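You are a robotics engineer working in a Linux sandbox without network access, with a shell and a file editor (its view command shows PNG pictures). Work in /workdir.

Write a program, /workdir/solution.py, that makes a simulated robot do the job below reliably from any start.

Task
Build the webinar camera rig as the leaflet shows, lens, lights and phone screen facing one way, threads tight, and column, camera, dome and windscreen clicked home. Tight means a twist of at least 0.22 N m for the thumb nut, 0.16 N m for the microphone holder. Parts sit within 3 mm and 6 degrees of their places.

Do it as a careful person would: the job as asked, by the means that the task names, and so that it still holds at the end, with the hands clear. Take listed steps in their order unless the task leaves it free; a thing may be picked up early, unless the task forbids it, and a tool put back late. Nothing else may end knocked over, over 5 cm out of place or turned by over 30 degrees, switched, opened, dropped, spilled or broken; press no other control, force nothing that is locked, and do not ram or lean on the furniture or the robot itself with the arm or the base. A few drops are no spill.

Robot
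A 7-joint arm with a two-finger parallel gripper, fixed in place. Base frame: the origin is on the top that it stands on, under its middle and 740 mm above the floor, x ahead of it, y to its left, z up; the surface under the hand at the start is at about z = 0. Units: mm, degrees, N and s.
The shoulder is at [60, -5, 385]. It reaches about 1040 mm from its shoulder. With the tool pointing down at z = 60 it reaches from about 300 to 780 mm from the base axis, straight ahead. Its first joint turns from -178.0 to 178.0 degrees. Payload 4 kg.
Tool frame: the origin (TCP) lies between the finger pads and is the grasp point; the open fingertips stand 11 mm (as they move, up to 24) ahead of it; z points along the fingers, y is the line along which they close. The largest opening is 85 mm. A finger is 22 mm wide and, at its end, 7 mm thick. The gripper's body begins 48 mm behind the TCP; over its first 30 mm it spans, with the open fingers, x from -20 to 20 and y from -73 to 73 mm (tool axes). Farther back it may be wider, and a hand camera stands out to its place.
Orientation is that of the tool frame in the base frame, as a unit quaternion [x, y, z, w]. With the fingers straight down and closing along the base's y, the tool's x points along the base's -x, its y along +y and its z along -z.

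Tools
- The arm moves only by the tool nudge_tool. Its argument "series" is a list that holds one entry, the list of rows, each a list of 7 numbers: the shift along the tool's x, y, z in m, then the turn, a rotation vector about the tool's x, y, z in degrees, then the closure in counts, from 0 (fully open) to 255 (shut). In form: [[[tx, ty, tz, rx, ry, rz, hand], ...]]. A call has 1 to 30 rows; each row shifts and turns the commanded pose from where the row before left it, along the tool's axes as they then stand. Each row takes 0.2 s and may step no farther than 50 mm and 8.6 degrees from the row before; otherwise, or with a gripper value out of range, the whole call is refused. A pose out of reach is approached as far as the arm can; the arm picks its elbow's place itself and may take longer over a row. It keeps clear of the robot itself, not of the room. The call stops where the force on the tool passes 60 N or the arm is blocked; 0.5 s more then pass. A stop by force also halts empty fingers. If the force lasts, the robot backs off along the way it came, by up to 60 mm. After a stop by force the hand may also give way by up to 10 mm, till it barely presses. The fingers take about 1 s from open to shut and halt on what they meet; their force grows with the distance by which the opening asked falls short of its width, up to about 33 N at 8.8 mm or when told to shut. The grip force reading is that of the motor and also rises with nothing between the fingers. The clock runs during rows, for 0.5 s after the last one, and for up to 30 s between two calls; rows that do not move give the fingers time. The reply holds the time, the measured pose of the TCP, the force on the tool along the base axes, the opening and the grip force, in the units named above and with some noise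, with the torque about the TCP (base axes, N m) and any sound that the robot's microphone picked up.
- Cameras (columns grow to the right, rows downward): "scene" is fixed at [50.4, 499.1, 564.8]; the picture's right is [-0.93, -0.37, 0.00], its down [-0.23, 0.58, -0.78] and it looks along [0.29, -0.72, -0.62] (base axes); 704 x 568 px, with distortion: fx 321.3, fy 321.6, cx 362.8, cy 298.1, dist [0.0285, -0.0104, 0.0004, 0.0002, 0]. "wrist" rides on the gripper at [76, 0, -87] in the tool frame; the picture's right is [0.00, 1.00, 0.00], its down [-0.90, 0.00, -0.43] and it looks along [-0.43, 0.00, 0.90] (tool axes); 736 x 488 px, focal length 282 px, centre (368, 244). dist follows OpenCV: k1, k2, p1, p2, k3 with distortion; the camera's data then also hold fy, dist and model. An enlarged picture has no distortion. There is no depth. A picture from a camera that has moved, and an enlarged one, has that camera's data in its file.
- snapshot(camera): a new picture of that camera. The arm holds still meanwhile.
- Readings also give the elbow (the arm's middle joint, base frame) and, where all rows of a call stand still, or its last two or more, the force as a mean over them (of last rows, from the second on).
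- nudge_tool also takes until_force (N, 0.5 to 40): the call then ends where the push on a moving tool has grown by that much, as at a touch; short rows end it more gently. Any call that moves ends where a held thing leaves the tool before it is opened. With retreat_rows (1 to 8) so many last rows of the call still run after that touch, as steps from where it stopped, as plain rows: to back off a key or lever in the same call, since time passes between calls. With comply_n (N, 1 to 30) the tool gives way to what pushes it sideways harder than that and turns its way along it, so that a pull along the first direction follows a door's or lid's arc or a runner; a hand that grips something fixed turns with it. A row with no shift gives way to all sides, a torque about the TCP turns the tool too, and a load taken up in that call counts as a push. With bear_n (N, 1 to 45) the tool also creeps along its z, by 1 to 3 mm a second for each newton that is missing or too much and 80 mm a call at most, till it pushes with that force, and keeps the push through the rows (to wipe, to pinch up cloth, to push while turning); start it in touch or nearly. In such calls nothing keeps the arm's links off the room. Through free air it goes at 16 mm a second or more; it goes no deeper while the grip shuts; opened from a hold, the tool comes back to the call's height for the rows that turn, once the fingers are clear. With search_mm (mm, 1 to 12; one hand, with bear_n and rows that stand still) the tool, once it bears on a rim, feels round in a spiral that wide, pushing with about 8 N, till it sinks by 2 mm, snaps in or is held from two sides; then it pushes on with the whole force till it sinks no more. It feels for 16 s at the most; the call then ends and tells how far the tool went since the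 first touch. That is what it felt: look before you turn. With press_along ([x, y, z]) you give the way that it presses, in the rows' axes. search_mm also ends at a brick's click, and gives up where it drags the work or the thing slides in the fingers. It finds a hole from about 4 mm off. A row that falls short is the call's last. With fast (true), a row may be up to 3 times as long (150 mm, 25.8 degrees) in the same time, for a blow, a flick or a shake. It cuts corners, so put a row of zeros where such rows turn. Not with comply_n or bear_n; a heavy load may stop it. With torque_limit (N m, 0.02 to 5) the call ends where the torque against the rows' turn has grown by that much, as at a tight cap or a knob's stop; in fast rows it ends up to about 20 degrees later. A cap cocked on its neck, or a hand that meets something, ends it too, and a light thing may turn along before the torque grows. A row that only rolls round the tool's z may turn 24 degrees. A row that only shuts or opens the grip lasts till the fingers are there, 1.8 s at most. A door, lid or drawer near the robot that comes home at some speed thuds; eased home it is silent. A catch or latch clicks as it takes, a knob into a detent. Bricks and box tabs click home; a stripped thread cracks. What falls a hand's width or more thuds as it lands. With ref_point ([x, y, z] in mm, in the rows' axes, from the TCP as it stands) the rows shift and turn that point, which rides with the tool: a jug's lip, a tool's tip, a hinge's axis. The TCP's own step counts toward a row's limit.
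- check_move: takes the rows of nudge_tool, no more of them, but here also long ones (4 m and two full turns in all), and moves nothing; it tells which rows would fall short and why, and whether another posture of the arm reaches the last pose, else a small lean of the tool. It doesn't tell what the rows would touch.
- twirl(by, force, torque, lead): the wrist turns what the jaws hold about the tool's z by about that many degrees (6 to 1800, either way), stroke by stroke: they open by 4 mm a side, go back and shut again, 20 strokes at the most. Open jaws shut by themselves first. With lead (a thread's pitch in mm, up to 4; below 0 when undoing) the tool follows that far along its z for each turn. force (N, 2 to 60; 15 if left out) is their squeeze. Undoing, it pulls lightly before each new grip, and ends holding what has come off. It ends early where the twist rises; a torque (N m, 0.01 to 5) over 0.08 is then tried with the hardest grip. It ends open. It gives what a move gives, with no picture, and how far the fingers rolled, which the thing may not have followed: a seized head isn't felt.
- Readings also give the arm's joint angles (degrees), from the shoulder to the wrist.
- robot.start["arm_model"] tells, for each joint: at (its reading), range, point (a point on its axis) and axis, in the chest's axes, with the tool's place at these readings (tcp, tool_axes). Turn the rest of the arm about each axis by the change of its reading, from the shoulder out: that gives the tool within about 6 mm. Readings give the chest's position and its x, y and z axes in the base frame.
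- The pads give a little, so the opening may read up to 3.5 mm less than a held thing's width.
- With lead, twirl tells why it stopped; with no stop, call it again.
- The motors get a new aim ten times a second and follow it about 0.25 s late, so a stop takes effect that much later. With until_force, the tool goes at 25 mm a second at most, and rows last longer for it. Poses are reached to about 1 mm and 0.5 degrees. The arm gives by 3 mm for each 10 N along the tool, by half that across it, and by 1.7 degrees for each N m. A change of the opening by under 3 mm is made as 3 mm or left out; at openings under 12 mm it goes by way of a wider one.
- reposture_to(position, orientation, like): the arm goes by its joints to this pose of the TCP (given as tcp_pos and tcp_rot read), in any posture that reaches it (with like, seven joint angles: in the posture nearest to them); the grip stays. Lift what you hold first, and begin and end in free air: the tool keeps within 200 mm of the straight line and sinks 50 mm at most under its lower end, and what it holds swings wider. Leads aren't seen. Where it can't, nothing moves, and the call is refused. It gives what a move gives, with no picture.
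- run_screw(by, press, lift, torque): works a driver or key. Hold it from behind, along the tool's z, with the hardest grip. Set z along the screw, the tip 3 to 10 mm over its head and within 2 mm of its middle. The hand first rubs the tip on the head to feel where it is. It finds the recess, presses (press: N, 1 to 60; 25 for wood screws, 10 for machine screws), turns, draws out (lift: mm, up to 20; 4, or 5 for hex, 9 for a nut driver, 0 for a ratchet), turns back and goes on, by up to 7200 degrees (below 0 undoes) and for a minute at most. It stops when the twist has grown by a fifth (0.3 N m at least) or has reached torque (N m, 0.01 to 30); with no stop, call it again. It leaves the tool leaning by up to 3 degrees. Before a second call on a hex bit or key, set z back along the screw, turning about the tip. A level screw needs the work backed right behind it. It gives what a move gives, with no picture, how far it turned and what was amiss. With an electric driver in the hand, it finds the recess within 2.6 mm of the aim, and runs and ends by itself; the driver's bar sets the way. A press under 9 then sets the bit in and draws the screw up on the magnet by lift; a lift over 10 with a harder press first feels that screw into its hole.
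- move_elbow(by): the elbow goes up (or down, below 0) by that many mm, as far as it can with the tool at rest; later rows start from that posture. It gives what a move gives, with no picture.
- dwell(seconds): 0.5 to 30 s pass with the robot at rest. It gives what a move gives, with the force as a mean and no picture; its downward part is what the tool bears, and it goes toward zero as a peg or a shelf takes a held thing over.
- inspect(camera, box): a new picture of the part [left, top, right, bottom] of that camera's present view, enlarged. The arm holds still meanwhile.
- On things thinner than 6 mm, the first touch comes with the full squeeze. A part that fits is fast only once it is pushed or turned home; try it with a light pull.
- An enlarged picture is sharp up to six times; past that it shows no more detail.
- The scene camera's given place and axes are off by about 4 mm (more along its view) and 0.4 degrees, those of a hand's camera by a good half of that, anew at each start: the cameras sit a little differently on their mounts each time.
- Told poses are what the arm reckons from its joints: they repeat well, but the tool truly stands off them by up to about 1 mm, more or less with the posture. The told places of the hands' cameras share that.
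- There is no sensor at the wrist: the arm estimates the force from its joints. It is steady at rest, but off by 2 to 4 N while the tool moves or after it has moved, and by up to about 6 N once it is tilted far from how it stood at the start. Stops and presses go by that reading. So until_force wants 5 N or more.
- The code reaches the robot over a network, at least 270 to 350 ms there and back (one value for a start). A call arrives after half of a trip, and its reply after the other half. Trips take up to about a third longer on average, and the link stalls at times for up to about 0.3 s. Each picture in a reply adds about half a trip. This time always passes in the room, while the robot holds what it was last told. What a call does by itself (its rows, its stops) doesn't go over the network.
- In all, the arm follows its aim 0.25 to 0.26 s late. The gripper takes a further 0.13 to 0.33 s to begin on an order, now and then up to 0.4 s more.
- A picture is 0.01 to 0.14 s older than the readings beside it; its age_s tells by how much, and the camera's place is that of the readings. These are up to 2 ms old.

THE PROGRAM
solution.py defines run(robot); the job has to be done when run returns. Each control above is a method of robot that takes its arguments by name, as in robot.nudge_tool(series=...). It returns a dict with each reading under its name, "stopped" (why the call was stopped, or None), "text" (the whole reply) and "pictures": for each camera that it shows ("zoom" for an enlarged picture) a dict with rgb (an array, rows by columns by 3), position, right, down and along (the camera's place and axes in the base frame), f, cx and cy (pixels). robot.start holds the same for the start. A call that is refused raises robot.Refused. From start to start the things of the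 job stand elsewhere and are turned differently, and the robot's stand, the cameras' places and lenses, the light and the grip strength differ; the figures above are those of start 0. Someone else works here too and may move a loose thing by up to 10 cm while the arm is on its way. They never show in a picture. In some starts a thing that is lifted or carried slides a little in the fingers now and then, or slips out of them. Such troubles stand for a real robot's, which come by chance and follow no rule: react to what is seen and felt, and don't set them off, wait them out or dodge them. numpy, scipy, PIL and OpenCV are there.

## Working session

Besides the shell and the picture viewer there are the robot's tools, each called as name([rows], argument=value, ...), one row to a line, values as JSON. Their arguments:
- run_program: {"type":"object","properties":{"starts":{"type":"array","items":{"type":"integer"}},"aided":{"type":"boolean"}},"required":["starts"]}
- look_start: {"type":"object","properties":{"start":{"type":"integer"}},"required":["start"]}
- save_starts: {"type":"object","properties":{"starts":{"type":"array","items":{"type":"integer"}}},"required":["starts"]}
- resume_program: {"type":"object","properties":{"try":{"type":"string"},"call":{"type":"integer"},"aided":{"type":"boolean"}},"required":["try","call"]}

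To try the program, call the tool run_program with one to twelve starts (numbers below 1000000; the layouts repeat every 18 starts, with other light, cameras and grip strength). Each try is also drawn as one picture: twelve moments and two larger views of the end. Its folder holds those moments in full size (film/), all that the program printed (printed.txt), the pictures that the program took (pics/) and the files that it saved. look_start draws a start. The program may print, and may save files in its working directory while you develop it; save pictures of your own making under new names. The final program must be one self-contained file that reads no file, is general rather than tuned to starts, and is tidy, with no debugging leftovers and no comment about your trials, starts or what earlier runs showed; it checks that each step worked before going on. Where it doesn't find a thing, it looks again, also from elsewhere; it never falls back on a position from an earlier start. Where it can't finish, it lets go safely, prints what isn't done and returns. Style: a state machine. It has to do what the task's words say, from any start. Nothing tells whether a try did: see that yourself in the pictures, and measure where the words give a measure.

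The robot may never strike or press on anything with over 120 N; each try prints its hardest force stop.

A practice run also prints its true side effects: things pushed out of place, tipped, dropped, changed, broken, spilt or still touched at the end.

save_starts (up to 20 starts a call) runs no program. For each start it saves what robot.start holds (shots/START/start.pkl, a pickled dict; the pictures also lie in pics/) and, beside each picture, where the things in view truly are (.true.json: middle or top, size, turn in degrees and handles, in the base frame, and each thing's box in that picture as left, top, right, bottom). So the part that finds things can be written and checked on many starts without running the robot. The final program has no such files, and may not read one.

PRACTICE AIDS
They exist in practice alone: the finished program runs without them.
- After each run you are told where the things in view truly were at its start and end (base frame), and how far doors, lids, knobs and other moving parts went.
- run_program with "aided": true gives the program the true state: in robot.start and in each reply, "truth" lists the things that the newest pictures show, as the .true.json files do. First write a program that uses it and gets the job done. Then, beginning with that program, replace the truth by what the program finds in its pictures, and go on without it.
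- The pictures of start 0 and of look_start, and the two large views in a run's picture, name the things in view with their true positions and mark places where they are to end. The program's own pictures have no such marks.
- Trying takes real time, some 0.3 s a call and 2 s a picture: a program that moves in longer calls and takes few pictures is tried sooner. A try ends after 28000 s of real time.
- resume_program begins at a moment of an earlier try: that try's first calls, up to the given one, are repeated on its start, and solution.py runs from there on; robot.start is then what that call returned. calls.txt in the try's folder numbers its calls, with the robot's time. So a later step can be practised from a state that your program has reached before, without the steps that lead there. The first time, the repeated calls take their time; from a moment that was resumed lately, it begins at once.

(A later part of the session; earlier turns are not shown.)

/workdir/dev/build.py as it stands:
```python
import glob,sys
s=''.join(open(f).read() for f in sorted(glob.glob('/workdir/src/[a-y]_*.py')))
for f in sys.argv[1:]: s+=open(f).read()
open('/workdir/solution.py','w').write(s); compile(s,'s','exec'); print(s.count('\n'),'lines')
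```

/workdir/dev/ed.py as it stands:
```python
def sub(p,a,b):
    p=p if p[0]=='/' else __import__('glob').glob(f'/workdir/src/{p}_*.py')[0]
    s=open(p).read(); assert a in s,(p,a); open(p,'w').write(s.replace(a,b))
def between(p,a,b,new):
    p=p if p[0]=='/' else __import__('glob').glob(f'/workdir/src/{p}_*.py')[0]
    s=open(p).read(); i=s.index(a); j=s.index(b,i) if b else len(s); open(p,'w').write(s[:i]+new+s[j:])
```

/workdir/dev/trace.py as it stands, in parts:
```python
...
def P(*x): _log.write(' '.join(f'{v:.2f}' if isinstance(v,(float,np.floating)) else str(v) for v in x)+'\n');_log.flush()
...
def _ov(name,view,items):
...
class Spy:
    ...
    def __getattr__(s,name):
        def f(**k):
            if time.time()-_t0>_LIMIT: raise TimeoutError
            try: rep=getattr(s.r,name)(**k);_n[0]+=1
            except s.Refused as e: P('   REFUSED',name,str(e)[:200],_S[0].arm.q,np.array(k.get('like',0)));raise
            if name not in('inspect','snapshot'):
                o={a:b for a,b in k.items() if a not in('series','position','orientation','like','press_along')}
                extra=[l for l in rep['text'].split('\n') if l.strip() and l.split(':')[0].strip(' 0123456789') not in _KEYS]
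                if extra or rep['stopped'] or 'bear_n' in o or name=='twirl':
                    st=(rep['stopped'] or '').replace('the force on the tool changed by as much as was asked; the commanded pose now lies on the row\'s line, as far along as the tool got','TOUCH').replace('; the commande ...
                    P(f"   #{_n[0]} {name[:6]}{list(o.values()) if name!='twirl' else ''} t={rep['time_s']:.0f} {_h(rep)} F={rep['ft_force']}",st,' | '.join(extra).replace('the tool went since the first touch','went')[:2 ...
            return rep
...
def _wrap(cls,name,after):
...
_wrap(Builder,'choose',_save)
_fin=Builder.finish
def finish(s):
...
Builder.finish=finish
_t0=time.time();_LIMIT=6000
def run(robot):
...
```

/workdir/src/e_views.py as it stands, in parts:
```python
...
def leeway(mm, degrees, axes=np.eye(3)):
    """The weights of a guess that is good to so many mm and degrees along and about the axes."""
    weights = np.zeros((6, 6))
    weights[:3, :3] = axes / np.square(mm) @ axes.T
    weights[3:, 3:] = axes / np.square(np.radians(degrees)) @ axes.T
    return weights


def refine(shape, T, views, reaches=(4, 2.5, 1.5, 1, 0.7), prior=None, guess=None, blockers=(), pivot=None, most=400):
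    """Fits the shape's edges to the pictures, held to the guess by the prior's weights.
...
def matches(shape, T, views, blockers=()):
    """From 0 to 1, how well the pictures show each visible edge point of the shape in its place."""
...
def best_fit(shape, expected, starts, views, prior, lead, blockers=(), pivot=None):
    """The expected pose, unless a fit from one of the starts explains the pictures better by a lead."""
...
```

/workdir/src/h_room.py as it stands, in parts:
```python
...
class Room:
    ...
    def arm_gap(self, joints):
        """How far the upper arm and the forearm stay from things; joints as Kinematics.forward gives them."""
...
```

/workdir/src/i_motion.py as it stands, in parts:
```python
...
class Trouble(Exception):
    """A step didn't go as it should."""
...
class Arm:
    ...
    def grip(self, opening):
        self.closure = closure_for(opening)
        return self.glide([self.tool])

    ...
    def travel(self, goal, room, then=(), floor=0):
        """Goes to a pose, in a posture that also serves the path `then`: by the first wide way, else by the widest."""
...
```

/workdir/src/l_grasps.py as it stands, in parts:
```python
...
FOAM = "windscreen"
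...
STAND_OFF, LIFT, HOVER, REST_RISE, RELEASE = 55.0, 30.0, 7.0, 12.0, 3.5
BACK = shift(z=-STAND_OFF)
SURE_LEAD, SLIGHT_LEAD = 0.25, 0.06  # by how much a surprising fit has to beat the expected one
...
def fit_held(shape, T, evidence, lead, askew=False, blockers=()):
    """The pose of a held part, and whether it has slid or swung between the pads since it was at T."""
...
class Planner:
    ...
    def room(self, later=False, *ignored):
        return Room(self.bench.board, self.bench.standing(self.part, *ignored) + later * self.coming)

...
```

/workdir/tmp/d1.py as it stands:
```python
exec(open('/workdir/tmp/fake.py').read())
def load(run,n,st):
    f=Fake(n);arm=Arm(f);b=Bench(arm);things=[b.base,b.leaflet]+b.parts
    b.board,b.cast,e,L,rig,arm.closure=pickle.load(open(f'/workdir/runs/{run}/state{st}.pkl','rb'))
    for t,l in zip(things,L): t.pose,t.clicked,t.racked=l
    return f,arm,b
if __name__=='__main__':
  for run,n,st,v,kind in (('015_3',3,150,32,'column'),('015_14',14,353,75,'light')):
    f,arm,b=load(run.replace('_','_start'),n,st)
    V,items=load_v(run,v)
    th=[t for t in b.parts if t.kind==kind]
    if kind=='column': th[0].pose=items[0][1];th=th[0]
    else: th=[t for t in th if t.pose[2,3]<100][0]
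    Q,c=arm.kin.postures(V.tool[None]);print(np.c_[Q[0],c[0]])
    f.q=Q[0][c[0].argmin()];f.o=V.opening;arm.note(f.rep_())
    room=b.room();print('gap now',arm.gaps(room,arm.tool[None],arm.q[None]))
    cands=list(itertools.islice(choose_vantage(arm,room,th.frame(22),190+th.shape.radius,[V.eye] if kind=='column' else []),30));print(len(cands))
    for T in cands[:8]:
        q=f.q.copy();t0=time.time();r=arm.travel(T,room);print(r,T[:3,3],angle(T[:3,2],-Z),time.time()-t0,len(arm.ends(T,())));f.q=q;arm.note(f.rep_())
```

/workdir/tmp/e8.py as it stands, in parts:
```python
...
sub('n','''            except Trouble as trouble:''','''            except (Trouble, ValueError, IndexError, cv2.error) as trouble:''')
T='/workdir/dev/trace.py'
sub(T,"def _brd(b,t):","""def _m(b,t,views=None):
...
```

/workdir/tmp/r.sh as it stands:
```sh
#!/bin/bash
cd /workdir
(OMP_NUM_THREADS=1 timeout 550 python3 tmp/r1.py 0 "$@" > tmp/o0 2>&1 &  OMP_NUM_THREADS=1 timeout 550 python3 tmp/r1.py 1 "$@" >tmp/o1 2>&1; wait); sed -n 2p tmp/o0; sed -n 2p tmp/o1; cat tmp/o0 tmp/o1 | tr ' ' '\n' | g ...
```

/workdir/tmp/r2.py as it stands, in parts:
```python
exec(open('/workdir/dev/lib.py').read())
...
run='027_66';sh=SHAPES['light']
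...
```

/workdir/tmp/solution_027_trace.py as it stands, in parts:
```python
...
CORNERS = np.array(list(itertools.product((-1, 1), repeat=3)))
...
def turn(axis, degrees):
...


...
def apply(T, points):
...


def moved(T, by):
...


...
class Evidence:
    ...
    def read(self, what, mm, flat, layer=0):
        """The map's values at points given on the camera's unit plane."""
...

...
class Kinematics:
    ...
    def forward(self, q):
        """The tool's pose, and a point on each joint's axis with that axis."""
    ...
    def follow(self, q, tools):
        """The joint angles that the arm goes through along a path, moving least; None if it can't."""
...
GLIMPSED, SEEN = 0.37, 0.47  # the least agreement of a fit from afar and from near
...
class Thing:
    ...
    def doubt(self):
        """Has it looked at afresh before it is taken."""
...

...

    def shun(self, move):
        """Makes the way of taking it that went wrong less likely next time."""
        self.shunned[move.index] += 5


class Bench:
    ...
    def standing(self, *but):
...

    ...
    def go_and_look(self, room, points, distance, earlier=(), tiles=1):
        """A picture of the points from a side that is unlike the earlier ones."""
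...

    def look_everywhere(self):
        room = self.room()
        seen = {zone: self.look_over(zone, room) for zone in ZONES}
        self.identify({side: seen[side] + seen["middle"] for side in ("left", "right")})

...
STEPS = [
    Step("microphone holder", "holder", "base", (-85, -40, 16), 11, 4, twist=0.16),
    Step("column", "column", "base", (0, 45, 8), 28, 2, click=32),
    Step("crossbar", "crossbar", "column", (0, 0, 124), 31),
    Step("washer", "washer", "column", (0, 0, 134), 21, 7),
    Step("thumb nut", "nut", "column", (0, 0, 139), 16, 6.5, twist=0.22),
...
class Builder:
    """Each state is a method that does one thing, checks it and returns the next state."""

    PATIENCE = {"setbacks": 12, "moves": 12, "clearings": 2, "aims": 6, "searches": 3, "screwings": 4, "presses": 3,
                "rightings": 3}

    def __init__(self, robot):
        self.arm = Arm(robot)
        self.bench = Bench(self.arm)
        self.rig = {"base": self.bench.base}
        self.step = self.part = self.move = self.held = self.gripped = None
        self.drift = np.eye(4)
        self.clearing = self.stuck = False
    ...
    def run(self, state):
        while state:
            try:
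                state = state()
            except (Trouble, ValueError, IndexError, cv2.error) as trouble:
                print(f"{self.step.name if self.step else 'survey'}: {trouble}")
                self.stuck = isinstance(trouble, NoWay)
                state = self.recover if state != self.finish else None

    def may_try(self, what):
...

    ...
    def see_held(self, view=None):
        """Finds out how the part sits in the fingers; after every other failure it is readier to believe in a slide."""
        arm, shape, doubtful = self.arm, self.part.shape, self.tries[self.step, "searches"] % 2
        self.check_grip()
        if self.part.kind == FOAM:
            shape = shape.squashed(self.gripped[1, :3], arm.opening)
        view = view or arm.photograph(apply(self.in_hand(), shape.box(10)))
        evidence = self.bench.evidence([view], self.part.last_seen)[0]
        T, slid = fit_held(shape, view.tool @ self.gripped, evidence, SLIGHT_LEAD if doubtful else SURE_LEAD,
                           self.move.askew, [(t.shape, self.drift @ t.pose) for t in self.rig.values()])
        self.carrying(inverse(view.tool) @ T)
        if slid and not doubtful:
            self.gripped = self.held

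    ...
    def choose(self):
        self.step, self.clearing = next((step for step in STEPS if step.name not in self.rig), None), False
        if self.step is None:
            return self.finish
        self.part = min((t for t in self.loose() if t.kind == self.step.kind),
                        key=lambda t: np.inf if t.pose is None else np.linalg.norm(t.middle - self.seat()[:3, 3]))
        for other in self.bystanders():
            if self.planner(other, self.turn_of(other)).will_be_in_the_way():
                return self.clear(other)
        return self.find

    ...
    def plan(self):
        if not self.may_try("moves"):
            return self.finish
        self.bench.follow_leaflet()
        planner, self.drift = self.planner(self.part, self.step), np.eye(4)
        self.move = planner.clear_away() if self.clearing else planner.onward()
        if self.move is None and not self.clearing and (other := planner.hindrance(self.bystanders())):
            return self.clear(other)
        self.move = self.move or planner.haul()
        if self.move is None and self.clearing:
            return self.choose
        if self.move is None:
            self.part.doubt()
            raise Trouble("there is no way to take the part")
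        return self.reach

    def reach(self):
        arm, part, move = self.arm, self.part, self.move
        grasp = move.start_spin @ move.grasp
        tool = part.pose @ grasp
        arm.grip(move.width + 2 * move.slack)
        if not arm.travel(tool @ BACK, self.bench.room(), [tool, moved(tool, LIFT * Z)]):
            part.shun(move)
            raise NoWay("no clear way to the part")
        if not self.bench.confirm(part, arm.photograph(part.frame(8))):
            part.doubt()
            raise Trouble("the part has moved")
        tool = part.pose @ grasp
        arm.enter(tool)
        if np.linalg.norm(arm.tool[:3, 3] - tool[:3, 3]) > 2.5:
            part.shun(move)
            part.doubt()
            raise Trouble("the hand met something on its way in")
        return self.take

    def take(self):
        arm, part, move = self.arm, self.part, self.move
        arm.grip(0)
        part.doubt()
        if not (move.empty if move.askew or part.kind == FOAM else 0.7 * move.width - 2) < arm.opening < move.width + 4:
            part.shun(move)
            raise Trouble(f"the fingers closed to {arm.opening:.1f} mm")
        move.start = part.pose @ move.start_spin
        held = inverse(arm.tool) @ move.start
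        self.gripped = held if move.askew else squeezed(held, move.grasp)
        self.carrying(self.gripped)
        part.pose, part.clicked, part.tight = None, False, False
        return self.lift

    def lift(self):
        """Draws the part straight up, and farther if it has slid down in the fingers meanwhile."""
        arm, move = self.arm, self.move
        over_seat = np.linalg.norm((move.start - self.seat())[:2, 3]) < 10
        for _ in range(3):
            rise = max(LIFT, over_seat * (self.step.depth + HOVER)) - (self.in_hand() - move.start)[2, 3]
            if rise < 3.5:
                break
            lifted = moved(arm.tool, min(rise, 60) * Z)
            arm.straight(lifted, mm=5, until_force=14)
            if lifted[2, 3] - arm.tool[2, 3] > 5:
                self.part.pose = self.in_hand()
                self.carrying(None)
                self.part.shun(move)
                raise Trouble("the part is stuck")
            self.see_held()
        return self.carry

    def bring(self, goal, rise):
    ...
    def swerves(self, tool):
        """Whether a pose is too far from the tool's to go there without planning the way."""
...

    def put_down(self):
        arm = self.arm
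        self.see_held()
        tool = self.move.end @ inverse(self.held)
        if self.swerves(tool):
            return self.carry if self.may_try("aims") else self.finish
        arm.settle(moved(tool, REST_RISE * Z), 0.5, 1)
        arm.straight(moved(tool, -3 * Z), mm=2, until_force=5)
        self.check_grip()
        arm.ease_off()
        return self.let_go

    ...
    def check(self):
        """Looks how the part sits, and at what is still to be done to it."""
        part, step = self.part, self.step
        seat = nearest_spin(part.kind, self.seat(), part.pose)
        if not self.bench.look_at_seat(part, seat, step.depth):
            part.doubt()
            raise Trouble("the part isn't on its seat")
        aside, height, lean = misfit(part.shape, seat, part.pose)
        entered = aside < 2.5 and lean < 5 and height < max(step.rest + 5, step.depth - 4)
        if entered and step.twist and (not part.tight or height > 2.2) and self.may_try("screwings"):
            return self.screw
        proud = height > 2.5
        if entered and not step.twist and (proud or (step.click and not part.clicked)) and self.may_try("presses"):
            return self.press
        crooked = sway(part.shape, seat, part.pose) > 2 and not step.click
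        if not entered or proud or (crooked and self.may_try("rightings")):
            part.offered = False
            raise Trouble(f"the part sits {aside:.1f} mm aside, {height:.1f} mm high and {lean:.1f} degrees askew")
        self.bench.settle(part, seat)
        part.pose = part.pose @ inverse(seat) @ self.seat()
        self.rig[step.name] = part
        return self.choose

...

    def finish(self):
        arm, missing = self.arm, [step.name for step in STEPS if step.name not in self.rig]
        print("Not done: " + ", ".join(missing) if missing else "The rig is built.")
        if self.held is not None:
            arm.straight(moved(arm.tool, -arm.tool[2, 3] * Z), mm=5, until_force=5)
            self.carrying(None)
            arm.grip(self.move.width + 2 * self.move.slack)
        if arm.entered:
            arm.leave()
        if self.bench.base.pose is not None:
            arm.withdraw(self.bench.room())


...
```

```bash
cd /workdir && python3 - <<'E'
exec(open('/workdir/dev/ed.py').read())
between('l',"    if fit is not stayed or lead","    if merit < SEEN",'''    if fit is not stayed or lead < SURE_LEAD:  # it may have slid while the hand was turned another way
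        starts = [moved(T, mm * apply(turn(closing, way), down)) for mm in (4, 8) for way in (-80, -40, 40, 80)]
        fit, merit = best_fit(shape, fit, starts, [view], free, SLIGHT_LEAD, blockers, pivot)
''')
E
tmp/r.sh;  OMP_NUM_THREADS=1 timeout 300 python3 tmp/r2.py | cut -d'|' -f1; cat tmp/o0 tmp/o1 | tr ' ' '\n' | grep "1(" | tr '\n' ' '
```

```text
all 108 [108  93  77] gross [np.int64(0), np.int64(3), np.int64(15)] s/fit 0.38
all 107 [106  81  75] gross [np.int64(0), np.int64(8), np.int64(15)] s/fit 0.39
025_58:126:micr0(2.5,2.4,0) 
true slide [-3.3  0.3  4.2][-1.6  1.5 -1.1] [-2.8  0.3  4.1][-1.8  4.6 -1.2]
104 True [-3.3  0.   4.3][-0.6  1.6 -0.5] 0.88 
105 True [-3.5  0.1  4.5][-0.5  1.5 -0.3] 0.85 
106 True [-3.1  0.3  3.8][-2.3  2.  -1.4] 0.84 
107 True [-2.2  0.1  3. ][-0.6  3.9 -0.4] 0.84 
108 True [-3.3  0.   4.2][-0.6  1.5 -0.5] 0.88 
109 True [0.5 0.1 1.6][-0.4 12.5  0.2] 0.85 
110 True [-2.5  0.2  3.4][-2.1  3.9 -1.4] 0.86 
111 True [-2.3  0.1  3. ][-0.5  3.3 -0.4] 0.8 
112 True [-3.4  0.1  4.3][-0.5  1.4 -0.2] 0.86 
113 True [-3.3  0.   4.3][-0.6  1.5 -0.4] 0.89 
114 True [-3.4  0.   4.4][-0.5  2.1 -0.3] 0.89 
115 True [-3.5  0.4  4.4][-2.5  3.5 -2. ] 0.81 
025_56:157:phon1(0.1,3.7,1) 025_57:113:phon1(1.2,4.5,1) 026_60:22:colu1(1.8,1.0,1) 026_61:14:colu1(2.4,3.3,2) 026_62:114:micr1(0.1,2.3,0) 026_63:63:ligh1(2.5,0.4,2) 026_63:88:diff1(1.2,2.4,3) 026_64:112:micr1(1.6,2.4,2) 026_73:32:nut1(2.3,0.4,0) 026_73:50:dome1(4.8,5.0,2) 026_73:135:phon1(1.3,2.8,1) 027_68:20:cros1(0.3,3.4,2) 027_69:109:micr1(17.1,1.0,11) 027_70:49:nut1(1.6,1.2,1) 027_70:129:phon1(2.4,2.9,3) 025_54:26:colu1(5.1,0.5,5) 025_54:37:wash1(2.0,3.0,1) 025_55:34:nut1(2.7,0.3,0) 025_57:5:hold1(0.6,2.3,0) 025_57:49:came1(0.4,5.2,8) 025_58:93:ligh1(2.6,0.4,3) 025_58:126:micr1(2.4,1.9,3) 026_60:40:nut1(3.7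,0.4,0) 026_61:62:ligh1(2.6,0.5,3) 026_61:114:phon1(0.7,3.5,0) 026_62:93:diff1(5.4,0.9,7) 026_63:56:dome1(1.8,1.2,0) 026_64:44:nut1(1.7,1.2,1) 026_64:117:phon1(1.6,1.4,4) 026_73:128:micr1(1.4,2.2,1) 027_65:46:nut1(1.6,0.7,0) 027_67:15:colu1(7.6,2.5,3) 027_67:89:diff1(2.2,1.0,3) 027_67:110:phon1(0.5,3.8,0) 027_68:15:colu1(4.2,3.7,3) 027_68:93:diff1(2.9,0.9,4) 027_68:105:crad1(0.5,1.2,5) 027_68:118:phon1(0.1,3.7,0) 027_69:100:crad1(0.3,1.6,6) 027_69:114:phon1(2.5,0.4,4) 
```

```bash
cd /workdir && cat > tmp/e3.py <<'E'
exec(open('/workdir/dev/ed.py').read())
sub('n','''        T, slid = fit_held(shape, view.tool @ self.gripped, evidence, SLIGHT_LEAD if doubtful else SURE_LEAD,
                           self.move.askew, [(t.shape, self.drift @ t.pose) for t in self.rig.values()])
''','''        expected, lead = (self.held, SLIGHT_LEAD) if doubtful else (self.gripped, SURE_LEAD)
        T, slid = fit_held(shape, view.tool @ expected, evidence, lead, self.move.askew,
                           [(t.shape, self.drift @ t.pose) for t in self.rig.values()])
''')
sub('n','''        if self.swerves(tool):
            return self.carry if self.may_try("aims") else self.finish
''','''        if self.swerves(tool) and self.may_try("aims"):
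            return self.carry
''')
sub('n','''        arm.grip(move.width + 2 * move.slack)
        if not arm.travel(tool @ BACK, self.bench.room(), [tool, moved(tool, LIFT * Z)]):
            part.shun(move)
''','''        part.shun(move)  # until it has worked
        arm.grip(move.width + 2 * move.slack)
        if not arm.travel(tool @ BACK, self.bench.room(), [tool, moved(tool, LIFT * Z)]):
''')
sub('n','''            part.doubt()
            raise Trouble("the part has moved")''','''            part.doubt()
            raise Trouble("the part has moved")''')
sub('n','''            part.shun(move)
            part.doubt()
            raise Trouble("the hand met''','''            part.doubt()
            raise Trouble("the hand met''')
sub('n','''            part.shun(move)
            raise Trouble(f"the fingers closed''','''            raise Trouble(f"the fingers closed''')
sub('n','''                self.part.shun(move)
                raise Trouble("the part is stuck")
            self.see_held()
''','''                raise Trouble("the part is stuck")
            self.see_held()
        self.part.shun(move, -1)
''')
sub('n','''        part.pose, part.clicked, part.tight = None, False, False
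''','''        part.pose, part.clicked, part.tight = None, False, False
        del self.tries[self.step, "aims"], self.tries[self.step, "searches"]
''')
sub('k','''    def shun(self, move):
        """Makes the way of taking it that went wrong less likely next time."""
        self.shunned[move.index] += 5''','''    def shun(self, move, times=1):
        """Makes a way of taking it less likely next time."""
        self.shunned[move.index] += 5 * times''')
sub('n','''        entered = aside < 2.5 and lean < 5 and height < max(step.rest + 5, step.depth - 4)
''','''        entered = aside < 2.5 and lean < 5 and height < max(step.rest + 5, step.depth - 4)
        if part.kind == FOAM and height > 5:
            entered = aside < 5 and lean < 14 and height < step.depth + 1
''')
E
python3 tmp/e3.py; grep -n "windscreen" src/c_parts.py; for r in runs/02[4-7]*; do awk '/^== windscreen/{f=1} f' $r/o.txt | grep "  seat\|snap" | cut -c1-75 | tr '\n' ';'; echo; done
```

```text
36:    "windscreen": Shape(
  seat True 0.86 [-0.2 -0.   1.8][-0.   0.4 -0.4] [23, 24];   #145 nudge_[16] t=348 z=166.9 F=[0.5, -0.2, 16.7]  heard: snap;  seat True 0.91 [ 0.3 -0.2  0.4][-0.2 -0.1 -0.2] [25, 26];
  seat True 0.88 [-0.2  0.   0.7][-0.1  1.1  0.2] [24, 25];   #150 nudge_[16] t=357 z=167.1 F=[-2.9, -2.7, 15.8]  heard: snap;  seat True 0.85 [-0.1  0.4  2.2][0.  0.4 3.7] [26, 27];
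  seat False 0.17 [ 0.3 -0.3  1.7][ 0.2 -0.1 -0.1] [23, 24, 25];  seat True 0.86 [ 0.1 -0.2  1.1][-0.2 -0.3  0.5] [31, 32];   #197 nudge_[16] t=433 z=167.4 F=[-1.4, -0.5, 15.9]  heard: snap;  seat True 0.93 [0.2 0.6 0.2][-0.1 -0.1 -0.4] [33, 34];
  seat True 0.79 [-0.7 -0.2  1.3][-0.2  0.2  2. ] [28, 29];   #167 nudge_[16] t=411 z=167.5 F=[0.2, 0.1, 17.2]  heard: snap;  seat True 0.89 [0.1 0.1 0.5][-0.3  0.1 -0.5] [30, 31];
   #140 nudge_[10] t=343 h=22.9 F=[-0.3, 2.4, 2.1] row 5: TOUCH heard: snap;  seat True 0.91 [-0.5 -1.1  0.8][ 0.1 -0.1 -1.3] [24, 25];
   #158 nudge_[10] t=401 h=20.3 F=[-0.1, -0.7, 1.2] row 7: TOUCH heard: sna;  seat True 0.89 [0.9 0.  1.2][ 0.1 -0.1 -2.4] [29, 30];
  seat True 0.66 [-0.4  0.6  0.9][-0.   0.1  1.1] [160, 161];   #750 nudge_[16] t=1788 z=166.6 F=[-4.1, -0.5, 15.7]  heard: snap;  seat True 0.78 [-0.4  0.5 -0.1][ 1.   0.8 -3.4] [162, 163];

  seat True 0.85 [-0.5  0.8  1.7][ 0.3 -0.1 -0.8] [170, 171];   #774 nudge_[16] t=1736 z=167.0 F=[-0.3, -5.4, 15.9]  heard: snap;  seat True 0.90 [-0.2  0.4  0.3][ 0.5  0.1 -1. ] [172, 173];
  seat False 0.18 [0.4 0.5 2.8][-0.2  0.1 -0. ] [122, 123, 124];  seat True 0.83 [-0.3 -0.2  1.7][ 0.3 -0.2  0.9] [130, 131];   #628 nudge_[16] t=1597 z=167.4 F=[-1.5, -1.2, 16.1]  heard: snap;  seat True 0.91 [-0.2  0.   0.3][ 0.2 -0.1  0.4] [132, 133];
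  seat True 0.86 [ 0.1 -0.2  1.1][-0.3 -0.2  0.6] [141, 142];   #664 nudge_[9] t=1441 z=167.6 F=[-0.8, -0.5, 0.6]  heard: snap | hardest;  seat True 0.86 [ 0.3 -0.1  0.1][-0.5  0.  -0.3] [143, 144];
  seat True 0.86 [0.  0.2 1.2][ 0.5 -0.1  2.1] [134, 135];   #610 nudge_[16] t=1435 z=166.6 F=[-2.6, -1.6, 16.6]  heard: snap;  seat True 0.90 [-0.4 -1.1  0.4][ 0.1 -0.1 -0.9] [136, 137];
  seat True 0.86 [-0.3 -0.1  0.6][ 0.1  0.1 -0.6] [127, 128];   #596 nudge_[16] t=1503 z=166.6 F=[-3.7, -1.9, 14.8]  heard: snap;  seat True 0.92 [ 1.   0.5 -0. ][ 0.1 -0.3  1.2] [129, 130];
  seat True 0.80 [0.7 0.7 1.5][-0.   0.3 -2. ] [124, 125];   #599 nudge_[9] t=1442 z=167.4 F=[-0.4, -0.3, 2.2]  heard: snap;  seat True 0.92 [1.1 0.8 0.1][-0.   0.2  0.8] [126, 127];
  seat True 0.85 [-0.  -0.2  1.6][ 0.3 -0.1  2.5] [128, 129];   #622 nudge_[16] t=1630 z=167.0 F=[-0.3, 1.2, 15.7]  heard: snap;  seat True 0.91 [ 0.4  0.6 -0.1][ 0.3 -0.1 -1.5] [130, 131];
  seat True 0.84 [ 0.  -0.7  0.2][-0.9  0.3  0.7] [120, 121];   #578 nudge_[9] t=1489 z=168.1 F=[-2.1, 1.5, 5.6]  heard: snap;  seat True 0.93 [ 0.1 -0.1  0.6][-0.1  0.   2.9] [122, 123];
  seat True 0.83 [ 0.1 -0.2  0.9][ 0.3 -0.2  0. ] [138, 139];   #652 nudge_[16] t=1476 z=166.4 F=[-1.2, -0.7, 15.4]  heard: snap;  seat True 0.93 [0.8 0.6 0.9][ 0.2 -0.2  1.9] [140, 141];
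   #647 nudge_[10] t=1650 h=1.6 F=[-0.4, -0.2, 1.1]  heard: snap;  seat True 0.87 [0.1 0.1 1. ][-0.1  0.1  0.1] [144, 145];
  seat True 0.91 [-0.2  0.7  1.9][ 0.  0. -1.] [142, 143];   #683 nudge_[16] t=1490 z=167.7 F=[1.3, -2.6, 14.4]  heard: snap;  seat True 0.93 [0.9 0.2 0.3][ 0.  -0.1  0.3] [144, 145];

  seat True 0.49 [ 0.4  0.4 16.1][ 4.3 -0.5  1.1] [118, 119, 120];   #563 nudge_[16] t=1392 z=167.2 F=[-0.9, -0.5, 15.8]  heard: snap;  seat True 0.76 [-0.3 -0.3  0.5][-0.2  0.3  1.4] [121, 122];
  seat True 0.85 [-0.2 -0.   1. ][-0.  -0.1  1.5] [126, 127];   #588 nudge_[16] t=1360 z=167.1 F=[-1.2, -0.6, 16.0]  heard: snap;  seat True 0.92 [ 0.4 -0.3  0.7][-0.1 -0.1  0.4] [128, 129];
  seat True 0.51 [-0.2 -0.4 22.9][-5.3  3.8 -3. ] [138, 139];
  seat True 0.92 [0.6 0.6 2.1][-0.1 -0.1 -1. ] [138, 139];   #651 nudge_[16] t=1627 z=167.0 F=[-3.1, -0.1, 15.6]  heard: snap;  seat True 0.86 [0.5 1.4 0.7][ 0.4  0.2 -2.6] [140, 141];
```

```bash
cd /workdir && for r in $(ls -d runs/0* | sed 's/_start.*//' | sort -u); do f=$(ls -d ${r}_start* | head -1)/solution.py; echo "$r $(ls -d ${r}_* | wc -l) $(grep -h "arm.grip(0\|arm.grip(.*FOAM\|arm.grip(.*windscreen\|SQUEEZE\|squeeze =" $f | head -2 | tr -s ' ' | tr '\n' ';' | cut -c1-150)"; done; sed -n 30,42p src/c_parts.py; for r in 024_start50 025_start57 027_start67; do awk '/^== windscreen/{f=1} f' runs/$r/o.txt | sed 's/hardest.*//' | cut -c1-140| head -14; done
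```

```text
runs/002 1 
runs/003 1 
runs/004 2 
runs/005 2 
runs/006 1 
runs/007 1 
runs/008 9 
runs/009 9 
runs/010 1 
runs/011 1  arm.grip(0);
runs/012 2  arm.grip(0);
runs/014 4  arm.grip(0);
runs/015 4  arm.grip(0);
runs/016 12  arm.grip(0);
runs/017 6  arm.grip(0);
runs/018 6  arm.grip(0);
runs/019 4  s.arm.grip(o);P('FOAM',o,s.arm.opening,s.arm.reply['gripper_force']);
runs/020 4 
runs/021 1 
runs/022 6 
runs/023 6  arm.grip(0);
runs/024 6  arm.grip(0);
runs/025 6  arm.grip(0);
runs/026 6  arm.grip(0);
runs/027 6  arm.grip(0);
runs/028 1 
        Box(59.6, (-2, -1), (24.7, 71.2), "lamp"), seams=True),
    "diffuser": Shape(Box(61.8, 4.2, (0, 66), "cream")),
    "cradle": Shape(Box(78, 24, (0, 9), "green"), Box(78, 24, (9, 34), "green"), Box(67.8, 10.8, (9, 34)), seams=True),
    "microphone": Shape(rod(11, 0, 61, "metal"), Lathe([(9.5, 61), (9.5, 85.7), (7.5, 88)], "black")),
    "phone": Shape(Box(65.6, 8.8, (0, 134), "pink"), Box(64.2, (-4.4, -4), (1, 133), "black"),
                   rod(2.6, 4, 4.5, "metal", shift(z=130) @ FORWARD), gap=3, skin_gap=6),
    "windscreen": Shape(
        rod(18, 0, 28, "yellow"), Lathe([(18, 28), (16, 36), (9.7, 40.5), (7.5, 41.3), (0.5, 42)], "yellow"),
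        rod(9.8, 0, 26), seams=True),
}


# The board's frame: origin on the desk under its middle, turned like the base on it.
== windscreen call 105 base [0. 0. 0.][0. 0. 0.] t 280.50 cpu 65 real 719 MB 437
  examine windscreen 0.90 [-428.   83.   25.] tilt 16 [-0.1  0.1  0.2][ -43.5   -1.9 -152.4] [18, 19]
  plan final 1.78 tilt 14>30 w 36.0 slack 7.0 at [-3.1  0.  24.5]  cpu 68
  confirm True 0.82 [0. 0. 0.][ 0.  -0.  -0.1] 20
  grip op 17.20 34.00 set() -69.57
  held 0.50 op 17.20  21
  grip op 17.20 34.10 set() 39.75
  held 0.48 op 17.20  22
  aligned: seat moved [0. 0. 0.] off [ 0.1  0.  28.8][0.2 0.  0.1]
  grip op 17.20 34.40 set() 25.72
   #126 nudge_[] t=316 h=26.2 F=[-1.3, -0.1, 2.7] row 4: the held thing left the tool 
   #128 nudge_[] t=319 h=26.7 F=[-0.9, 0.1, 2.0] row 5: the held thing left the tool 
  seat False 0.17 [ 0.3 -0.3  1.7][ 0.2 -0.1 -0.1] [23, 24, 25]
!! windscreen: the part isn't on its seat
== windscreen call 526 base [0. 0. 0.][0. 0. 0.] t 1410.80 cpu 365 real 2657 MB 444
  examine windscreen 0.83 [-250.  -78.   30.] tilt 0 [-0.  -0.4  0.7][ -0.2   0.6 -77. ] [116, 117]
  plan final 1.31 tilt 0>0 w 36.0 slack 7.0 at [ 0.   0.  25.9]  cpu 371
  confirm True 0.89 [-0.  -0.   0.1][ 0.   0.1 -0.6] 118
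  held 0.64 op 17.10  119
  held 0.65 op 17.10  120
  held 0.65 op 17.10  121
  aligned: seat moved [0.4 0.9 0.2] off [-0.  -0.3 28.9][ 0.2 -0.2 -0.1]
  seat False 0.18 [0.4 0.5 2.8][-0.2  0.1 -0. ] [122, 123, 124]
!! windscreen: the part isn't on its seat
  examine windscreen 0.23 LOST  []
!! windscreen: the part isn't to be seen
  look_for windscreen 0.80 [-147.  -77.   26.] tilt 87
  examine windscreen 0.85 [-147.  -77.   27.] tilt 87 [0.  0.  0.8][-0.6 -2.2  0. ] [125, 126]
== windscreen call 519 base [0. 0. 0.][0. 0. 0.] t 1309.00 cpu 251 real 2175 MB 452
  examine windscreen 0.90 [-208. -181.   25.] tilt 17 [-0.5 -0.   0.5][-0.4 24.1 76.4] [113, 114]
  plan final 5.83 tilt 17>30 w 36.0 slack 7.0 at [12.7  0.  30.8]  cpu 256
  confirm True 0.69 [-0.3 -0.4 -0. ][-0.1 -1.5 -0.3] 115
  held 0.61 op 16.80 [0.1 0.1 0.4][-0.4 -1.6 -0.2] 116
  held 0.50 op 16.80  117
  aligned: seat moved [0. 0. 0.] off [ 0.3  0.2 29.4][ 0.  -0.1 -0.1]
  seat True 0.49 [ 0.4  0.4 16.1][ 4.3 -0.5  1.1] [118, 119, 120]
   #563 nudge_[16] t=1392 z=167.2 F=[-0.9, -0.5, 15.8]  heard: snap
  seat True 0.76 [-0.3 -0.3  0.5][-0.2  0.3  1.4] [121, 122]
== end call 569 base [0. 0. 0.][0. 0. 0.] t 1397.20 cpu 260 real 2290 MB 452
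  review base 0.61 1188 [-0.7  0.5  1.1][-0.   0.2  0. ]
  review microphone holder 0.72 226 [ 0.3  0.6 -1. ][ 0.5 -0.4  1.7]
  review column 0.73 362 [ 2.1 -3.   2. ][-1.2 -0.8 -0.4]
```

```bash
cd /workdir && grep -h "FOAM" runs/019_*/o.txt | head -20; for r in runs/020_* runs/021_* runs/022_start4[0-9]; do echo $r; awk '/^== windscreen/{f=1} f' $r/o.txt | sed 's/hardest.*//' | grep "grip op\|#\|  seat\|inserted\|NOT" | cut -c1-130| head -9; done 2>/dev/null | head -70; grep -n "FOAM" runs/022_*/solution.py | head -12 | cut -d: -f2- | cut -c1-160
```

```text
FOAM 38 38.40 0.10
FOAM 38 38.40 0.00
FOAM 34 34.30 0.00
FOAM 34 35.20 1.00
FOAM 30.50 28.70 17.40
FOAM 30.50 31.60 1.00
FOAM 27 26.40 14.40
FOAM 27 28.40 7.30
FOAM 38 37.60 0.00
FOAM 38 37.60 0.00
FOAM 34 33.80 0.60
FOAM 34 33.80 1.50
FOAM 30.50 31.50 1.40
FOAM 30.50 38.80 0.10
FOAM 27 27.70 3.30
FOAM 27 27.70 3.50
FOAM 38 38.50 0.10
FOAM 38 38.50 0.00
FOAM 34 34.00 0.10
FOAM 34 34.00 0.00
runs/020_start42
  grip op 22.80 7.70 set() -66.26
  grip op 22.80 7.30 set() 38.13
   #138 nudge_[7] t=348 h=24.7 F=[1.0, -0.4, -0.5] row 5: TOUCH 
   #139 nudge_[9] t=350 h=24.1 F=[0.1, -0.9, 9.2]  
   #140 nudge_[9, 3.5] t=367 h=22.7 F=[-0.3, 0.5, 6.4]  went: [1.2, 0.0, -1.4]
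  grip op 23.10 8.20 set() 22.71
  grip op 23.10 8.20 set() 22.84
  NOT IN [ 0.3 -0.4 27.4][-0.7  0.9 -0.1] 
  grip op 22.80 8.00 set() 27.44
runs/020_start44
  grip op 23.20 6.90 set() -66.63
  grip op 23.20 7.20 set() 39.00
  grip op 23.20 7.40 set() 28.76
   #129 nudge_[7] t=308 h=24.3 F=[1.0, -0.6, 1.5] row 4: TOUCH 
   #130 nudge_[9] t=311 h=24.0 F=[1.3, -1.1, 8.4]  
   #131 nudge_[9, 3.5] t=328 h=23.5 F=[0.1, 0.2, 8.7]  went: [1.3, 1.1, -0.9]
  grip op 23.20 6.90 set() 23.50
  grip op 23.20 6.90 set() 23.56
  NOT IN [ 1.   0.6 29.2][-2.  -0.5 -0.4] 
runs/020_start45
  grip op 23.70 5.50 set() -65.20
  grip op 23.70 5.60 set() 39.41
  grip op 23.70 5.50 set() 28.20
   #126 nudge_[7] t=324 h=25.8 F=[2.4, -1.1, 3.7] row 5: TOUCH 
   #127 nudge_[9] t=326 h=25.7 F=[2.3, -0.9, 8.2]  
   #128 nudge_[9, 3.5] t=343 h=15.4 F=[0.2, -0.7, 10.2]  went: [-1.6, 3.0, -10.3]
  grip op 24.10 6.30 set() 15.40
  grip op 24.10 6.30 set() 15.20
  NOT IN [-1.8  2.2 27.1][-1.1 -3.  -0.1] 
runs/020_start47
   #116 nudge_[14] t=345 h=19.7 F=[0.4, 0.0, -0.6] row 6: the held thing left the tool 
  grip op 20.40 0.10 set() 19.67
  grip op 22.80 7.10 set() 19.83
  grip op 22.80 7.00 set() 17.50
  grip op 23.20 6.30 set() -0.53
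  grip op 22.40 7.00 set() -46.76
  grip op 22.40 5.90 set() 38.71
   #172 nudge_[7] t=457 h=24.6 F=[-2.1, -1.1, 0.0] row 5: TOUCH 
   #173 nudge_[9] t=460 h=24.2 F=[-1.1, -0.8, 8.3]  
runs/021_start42
runs/022_start42
  grip op 23.10 6.20 set() -66.09
  grip op 23.10 6.10 set() 37.59
  grip op 23.10 6.20 set() 29.36
  grip op 23.10 6.60 set() 25.58
  seat True 0.68 [-0.4 -0.9  1.6][-1.5  1.  -0.1] [26, 27]
   #149 nudge_[36] t=371 z=166.8 F=[-4.7, -4.3, 36.1]  heard: snap
  seat True 0.64 [ 0.9 -0.2  0.8][ 0.1 -0.1  5.1] [28, 29]
runs/022_start43
  grip op 22.90 7.00 set() -63.48
  grip op 22.90 6.40 set() 38.58
  grip op 22.90 6.80 set() 26.90
  seat True 0.88 [0.7 0.4 2.2][0.2 0.1 0.1] [25, 26]
   #155 nudge_[36] t=376 z=167.1 F=[-5.3, -0.9, 35.6]  heard: snap
  seat True 0.90 [ 0.4 -0.3  0.5][-0.  -0.2 -0.9] [27, 28]
runs/022_start44
  grip op 23.20 7.00 set() -67.20
  grip op 23.20 6.70 set() 38.45
  grip op 23.20 6.60 set() 25.55
   #119 nudge_[] t=302 h=25.7 F=[1.3, -0.6, -1.1] row 3: the held thing left the tool 
  seat True 0.76 [-0.2  0.9  1.6][-0.1  0.3 -2.6] [22, 23]
   #136 nudge_[36] t=331 z=166.9 F=[-4.6, -2.7, 38.2]  heard: snap
  seat True 0.92 [ 0.5 -0.6 -0.2][0.  0.2 1.4] [24, 25]
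runs/022_start45
  grip op 23.30 6.60 set() -67.37
  grip op 23.30 6.00 set() 39.72
  grip op 23.30 6.50 set() 25.48
  seat True 0.92 [-0.2 -0.4  0.6][-0.   0.4  0.3] [23, 24]
   #144 nudge_[9] t=347 z=167.0 F=[0.8, 2.3, 4.4]  heard: snap
```

```bash
cd /workdir && cat > tmp/e4.py <<'E'
exec(open('/workdir/dev/ed.py').read())
sub('k','''    def look_everywhere(self):
''','''    def stray(self, things):
        """The first of the rig's parts that a look at it from three sides doesn't show where it was put."""
        points, views = apply(self.base.pose, CORNERS * (150, 70, 100) + 115 * Z), []
        for _ in range(3):
            views.append(self.go_and_look(self.room(), points, 420, views, tiles=4))
        for thing in things:
            others = self.standing(thing)
            T = refine(thing.shape, thing.pose, views, (3, 2, 1, 0.7), leeway(1.5, 3), blockers=others)
            found = matches(thing.shape, T, views, others)
            if len(found) > 150 and found.mean() < GLIMPSED:
                return thing

    def look_everywhere(self):
''')
sub('n','''        if self.step is None:
            return self.finish
        self.part = min(''','''        if self.step is None:
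            return self.review
        self.part = min(''')
sub('n','''        if self.step is None:
            return self.survey
''','''        if self.step is None:
            return self.review if len(self.rig) > 1 else self.survey
''')
sub('n','''    def finish(self):
''','''    def review(self):
        """Looks over the finished rig; a part that seems to have shifted since is checked again."""
        stray = self.may_try("reviews") and self.bench.stray([self.rig[step.name] for step in STEPS])
        if not stray:
            return self.finish
        self.step = next(step for step in STEPS if self.rig[step.name] is stray)
        self.part, stray.offered = self.rig.pop(self.step.name), True
        return self.check

    def finish(self):
''')
sub('n','''"rightings": 3}''','''"rightings": 3, "reviews": 3}''')
sub('n',"if self.step else 'survey'}","if self.step else 'looking'}")
between('/workdir/dev/trace.py',"_fin=Builder.finish","_t0=time.time()",'''def _rv(b,p,r,things):
    views=_pics[-3:];out=[]
    for t in things:
        o=b.standing(t);T=refine(t.shape,t.pose,views,(3,2,1,.7),leeway(1.5,3),blockers=o);m=matches(t.shape,T,views,o)
        out.append(f'{t.kind[:5]} {m.mean():.2f}/{len(m)}')
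    P('  review',r and r.kind,*out,[_ov('review_all',v,[(t.shape,t.pose) for t in things]) for v in views])
_wrap(Bench,'stray',_rv)
def _tr(s,p,r,goal,room,then=(),*a):
    if r:
        f=s.kin.follow(s.q,[goal,*then]);g=min(room.arm_gap(s.kin.forward(q)[1]) for q in f) if f is not None else -99
        if g<10: P('  ARMGAP',g,s.q)
_wrap(Arm,'travel',_tr)
''')
sub('/workdir/dev/trace.py',"if l.strip() and l.split","if l.strip() and 'so far' not in l and l.split")
sub('/workdir/dev/trace.py',"or name=='twirl':","or name in('twirl','move_elbow'):")
sub('/workdir/dev/trace.py',"[:250])","[:250],rep['joint angles'] if 'leant' in rep['text'] else '')")
E
python3 tmp/e4.py; python3 dev/build.py dev/trace.py; awk 'length>120{print FILENAME": "FNR}' src/*.py; (OMP_NUM_THREADS=1 timeout 550 python3 tmp/y3.py 027_65 027_68 > tmp/o0 2>&1 & OMP_NUM_THREADS=1 timeout 550 python3 tmp/y3.py 026_61 026_63 > tmp/o1 2>&1; wait); cat tmp/o0 tmp/o1 | grep "NOWAY\|!!\|ELBOW\|Error\|haul"; cat tmp/o0 tmp/o1 | wc -l
```

```text
3062 lines
60
```

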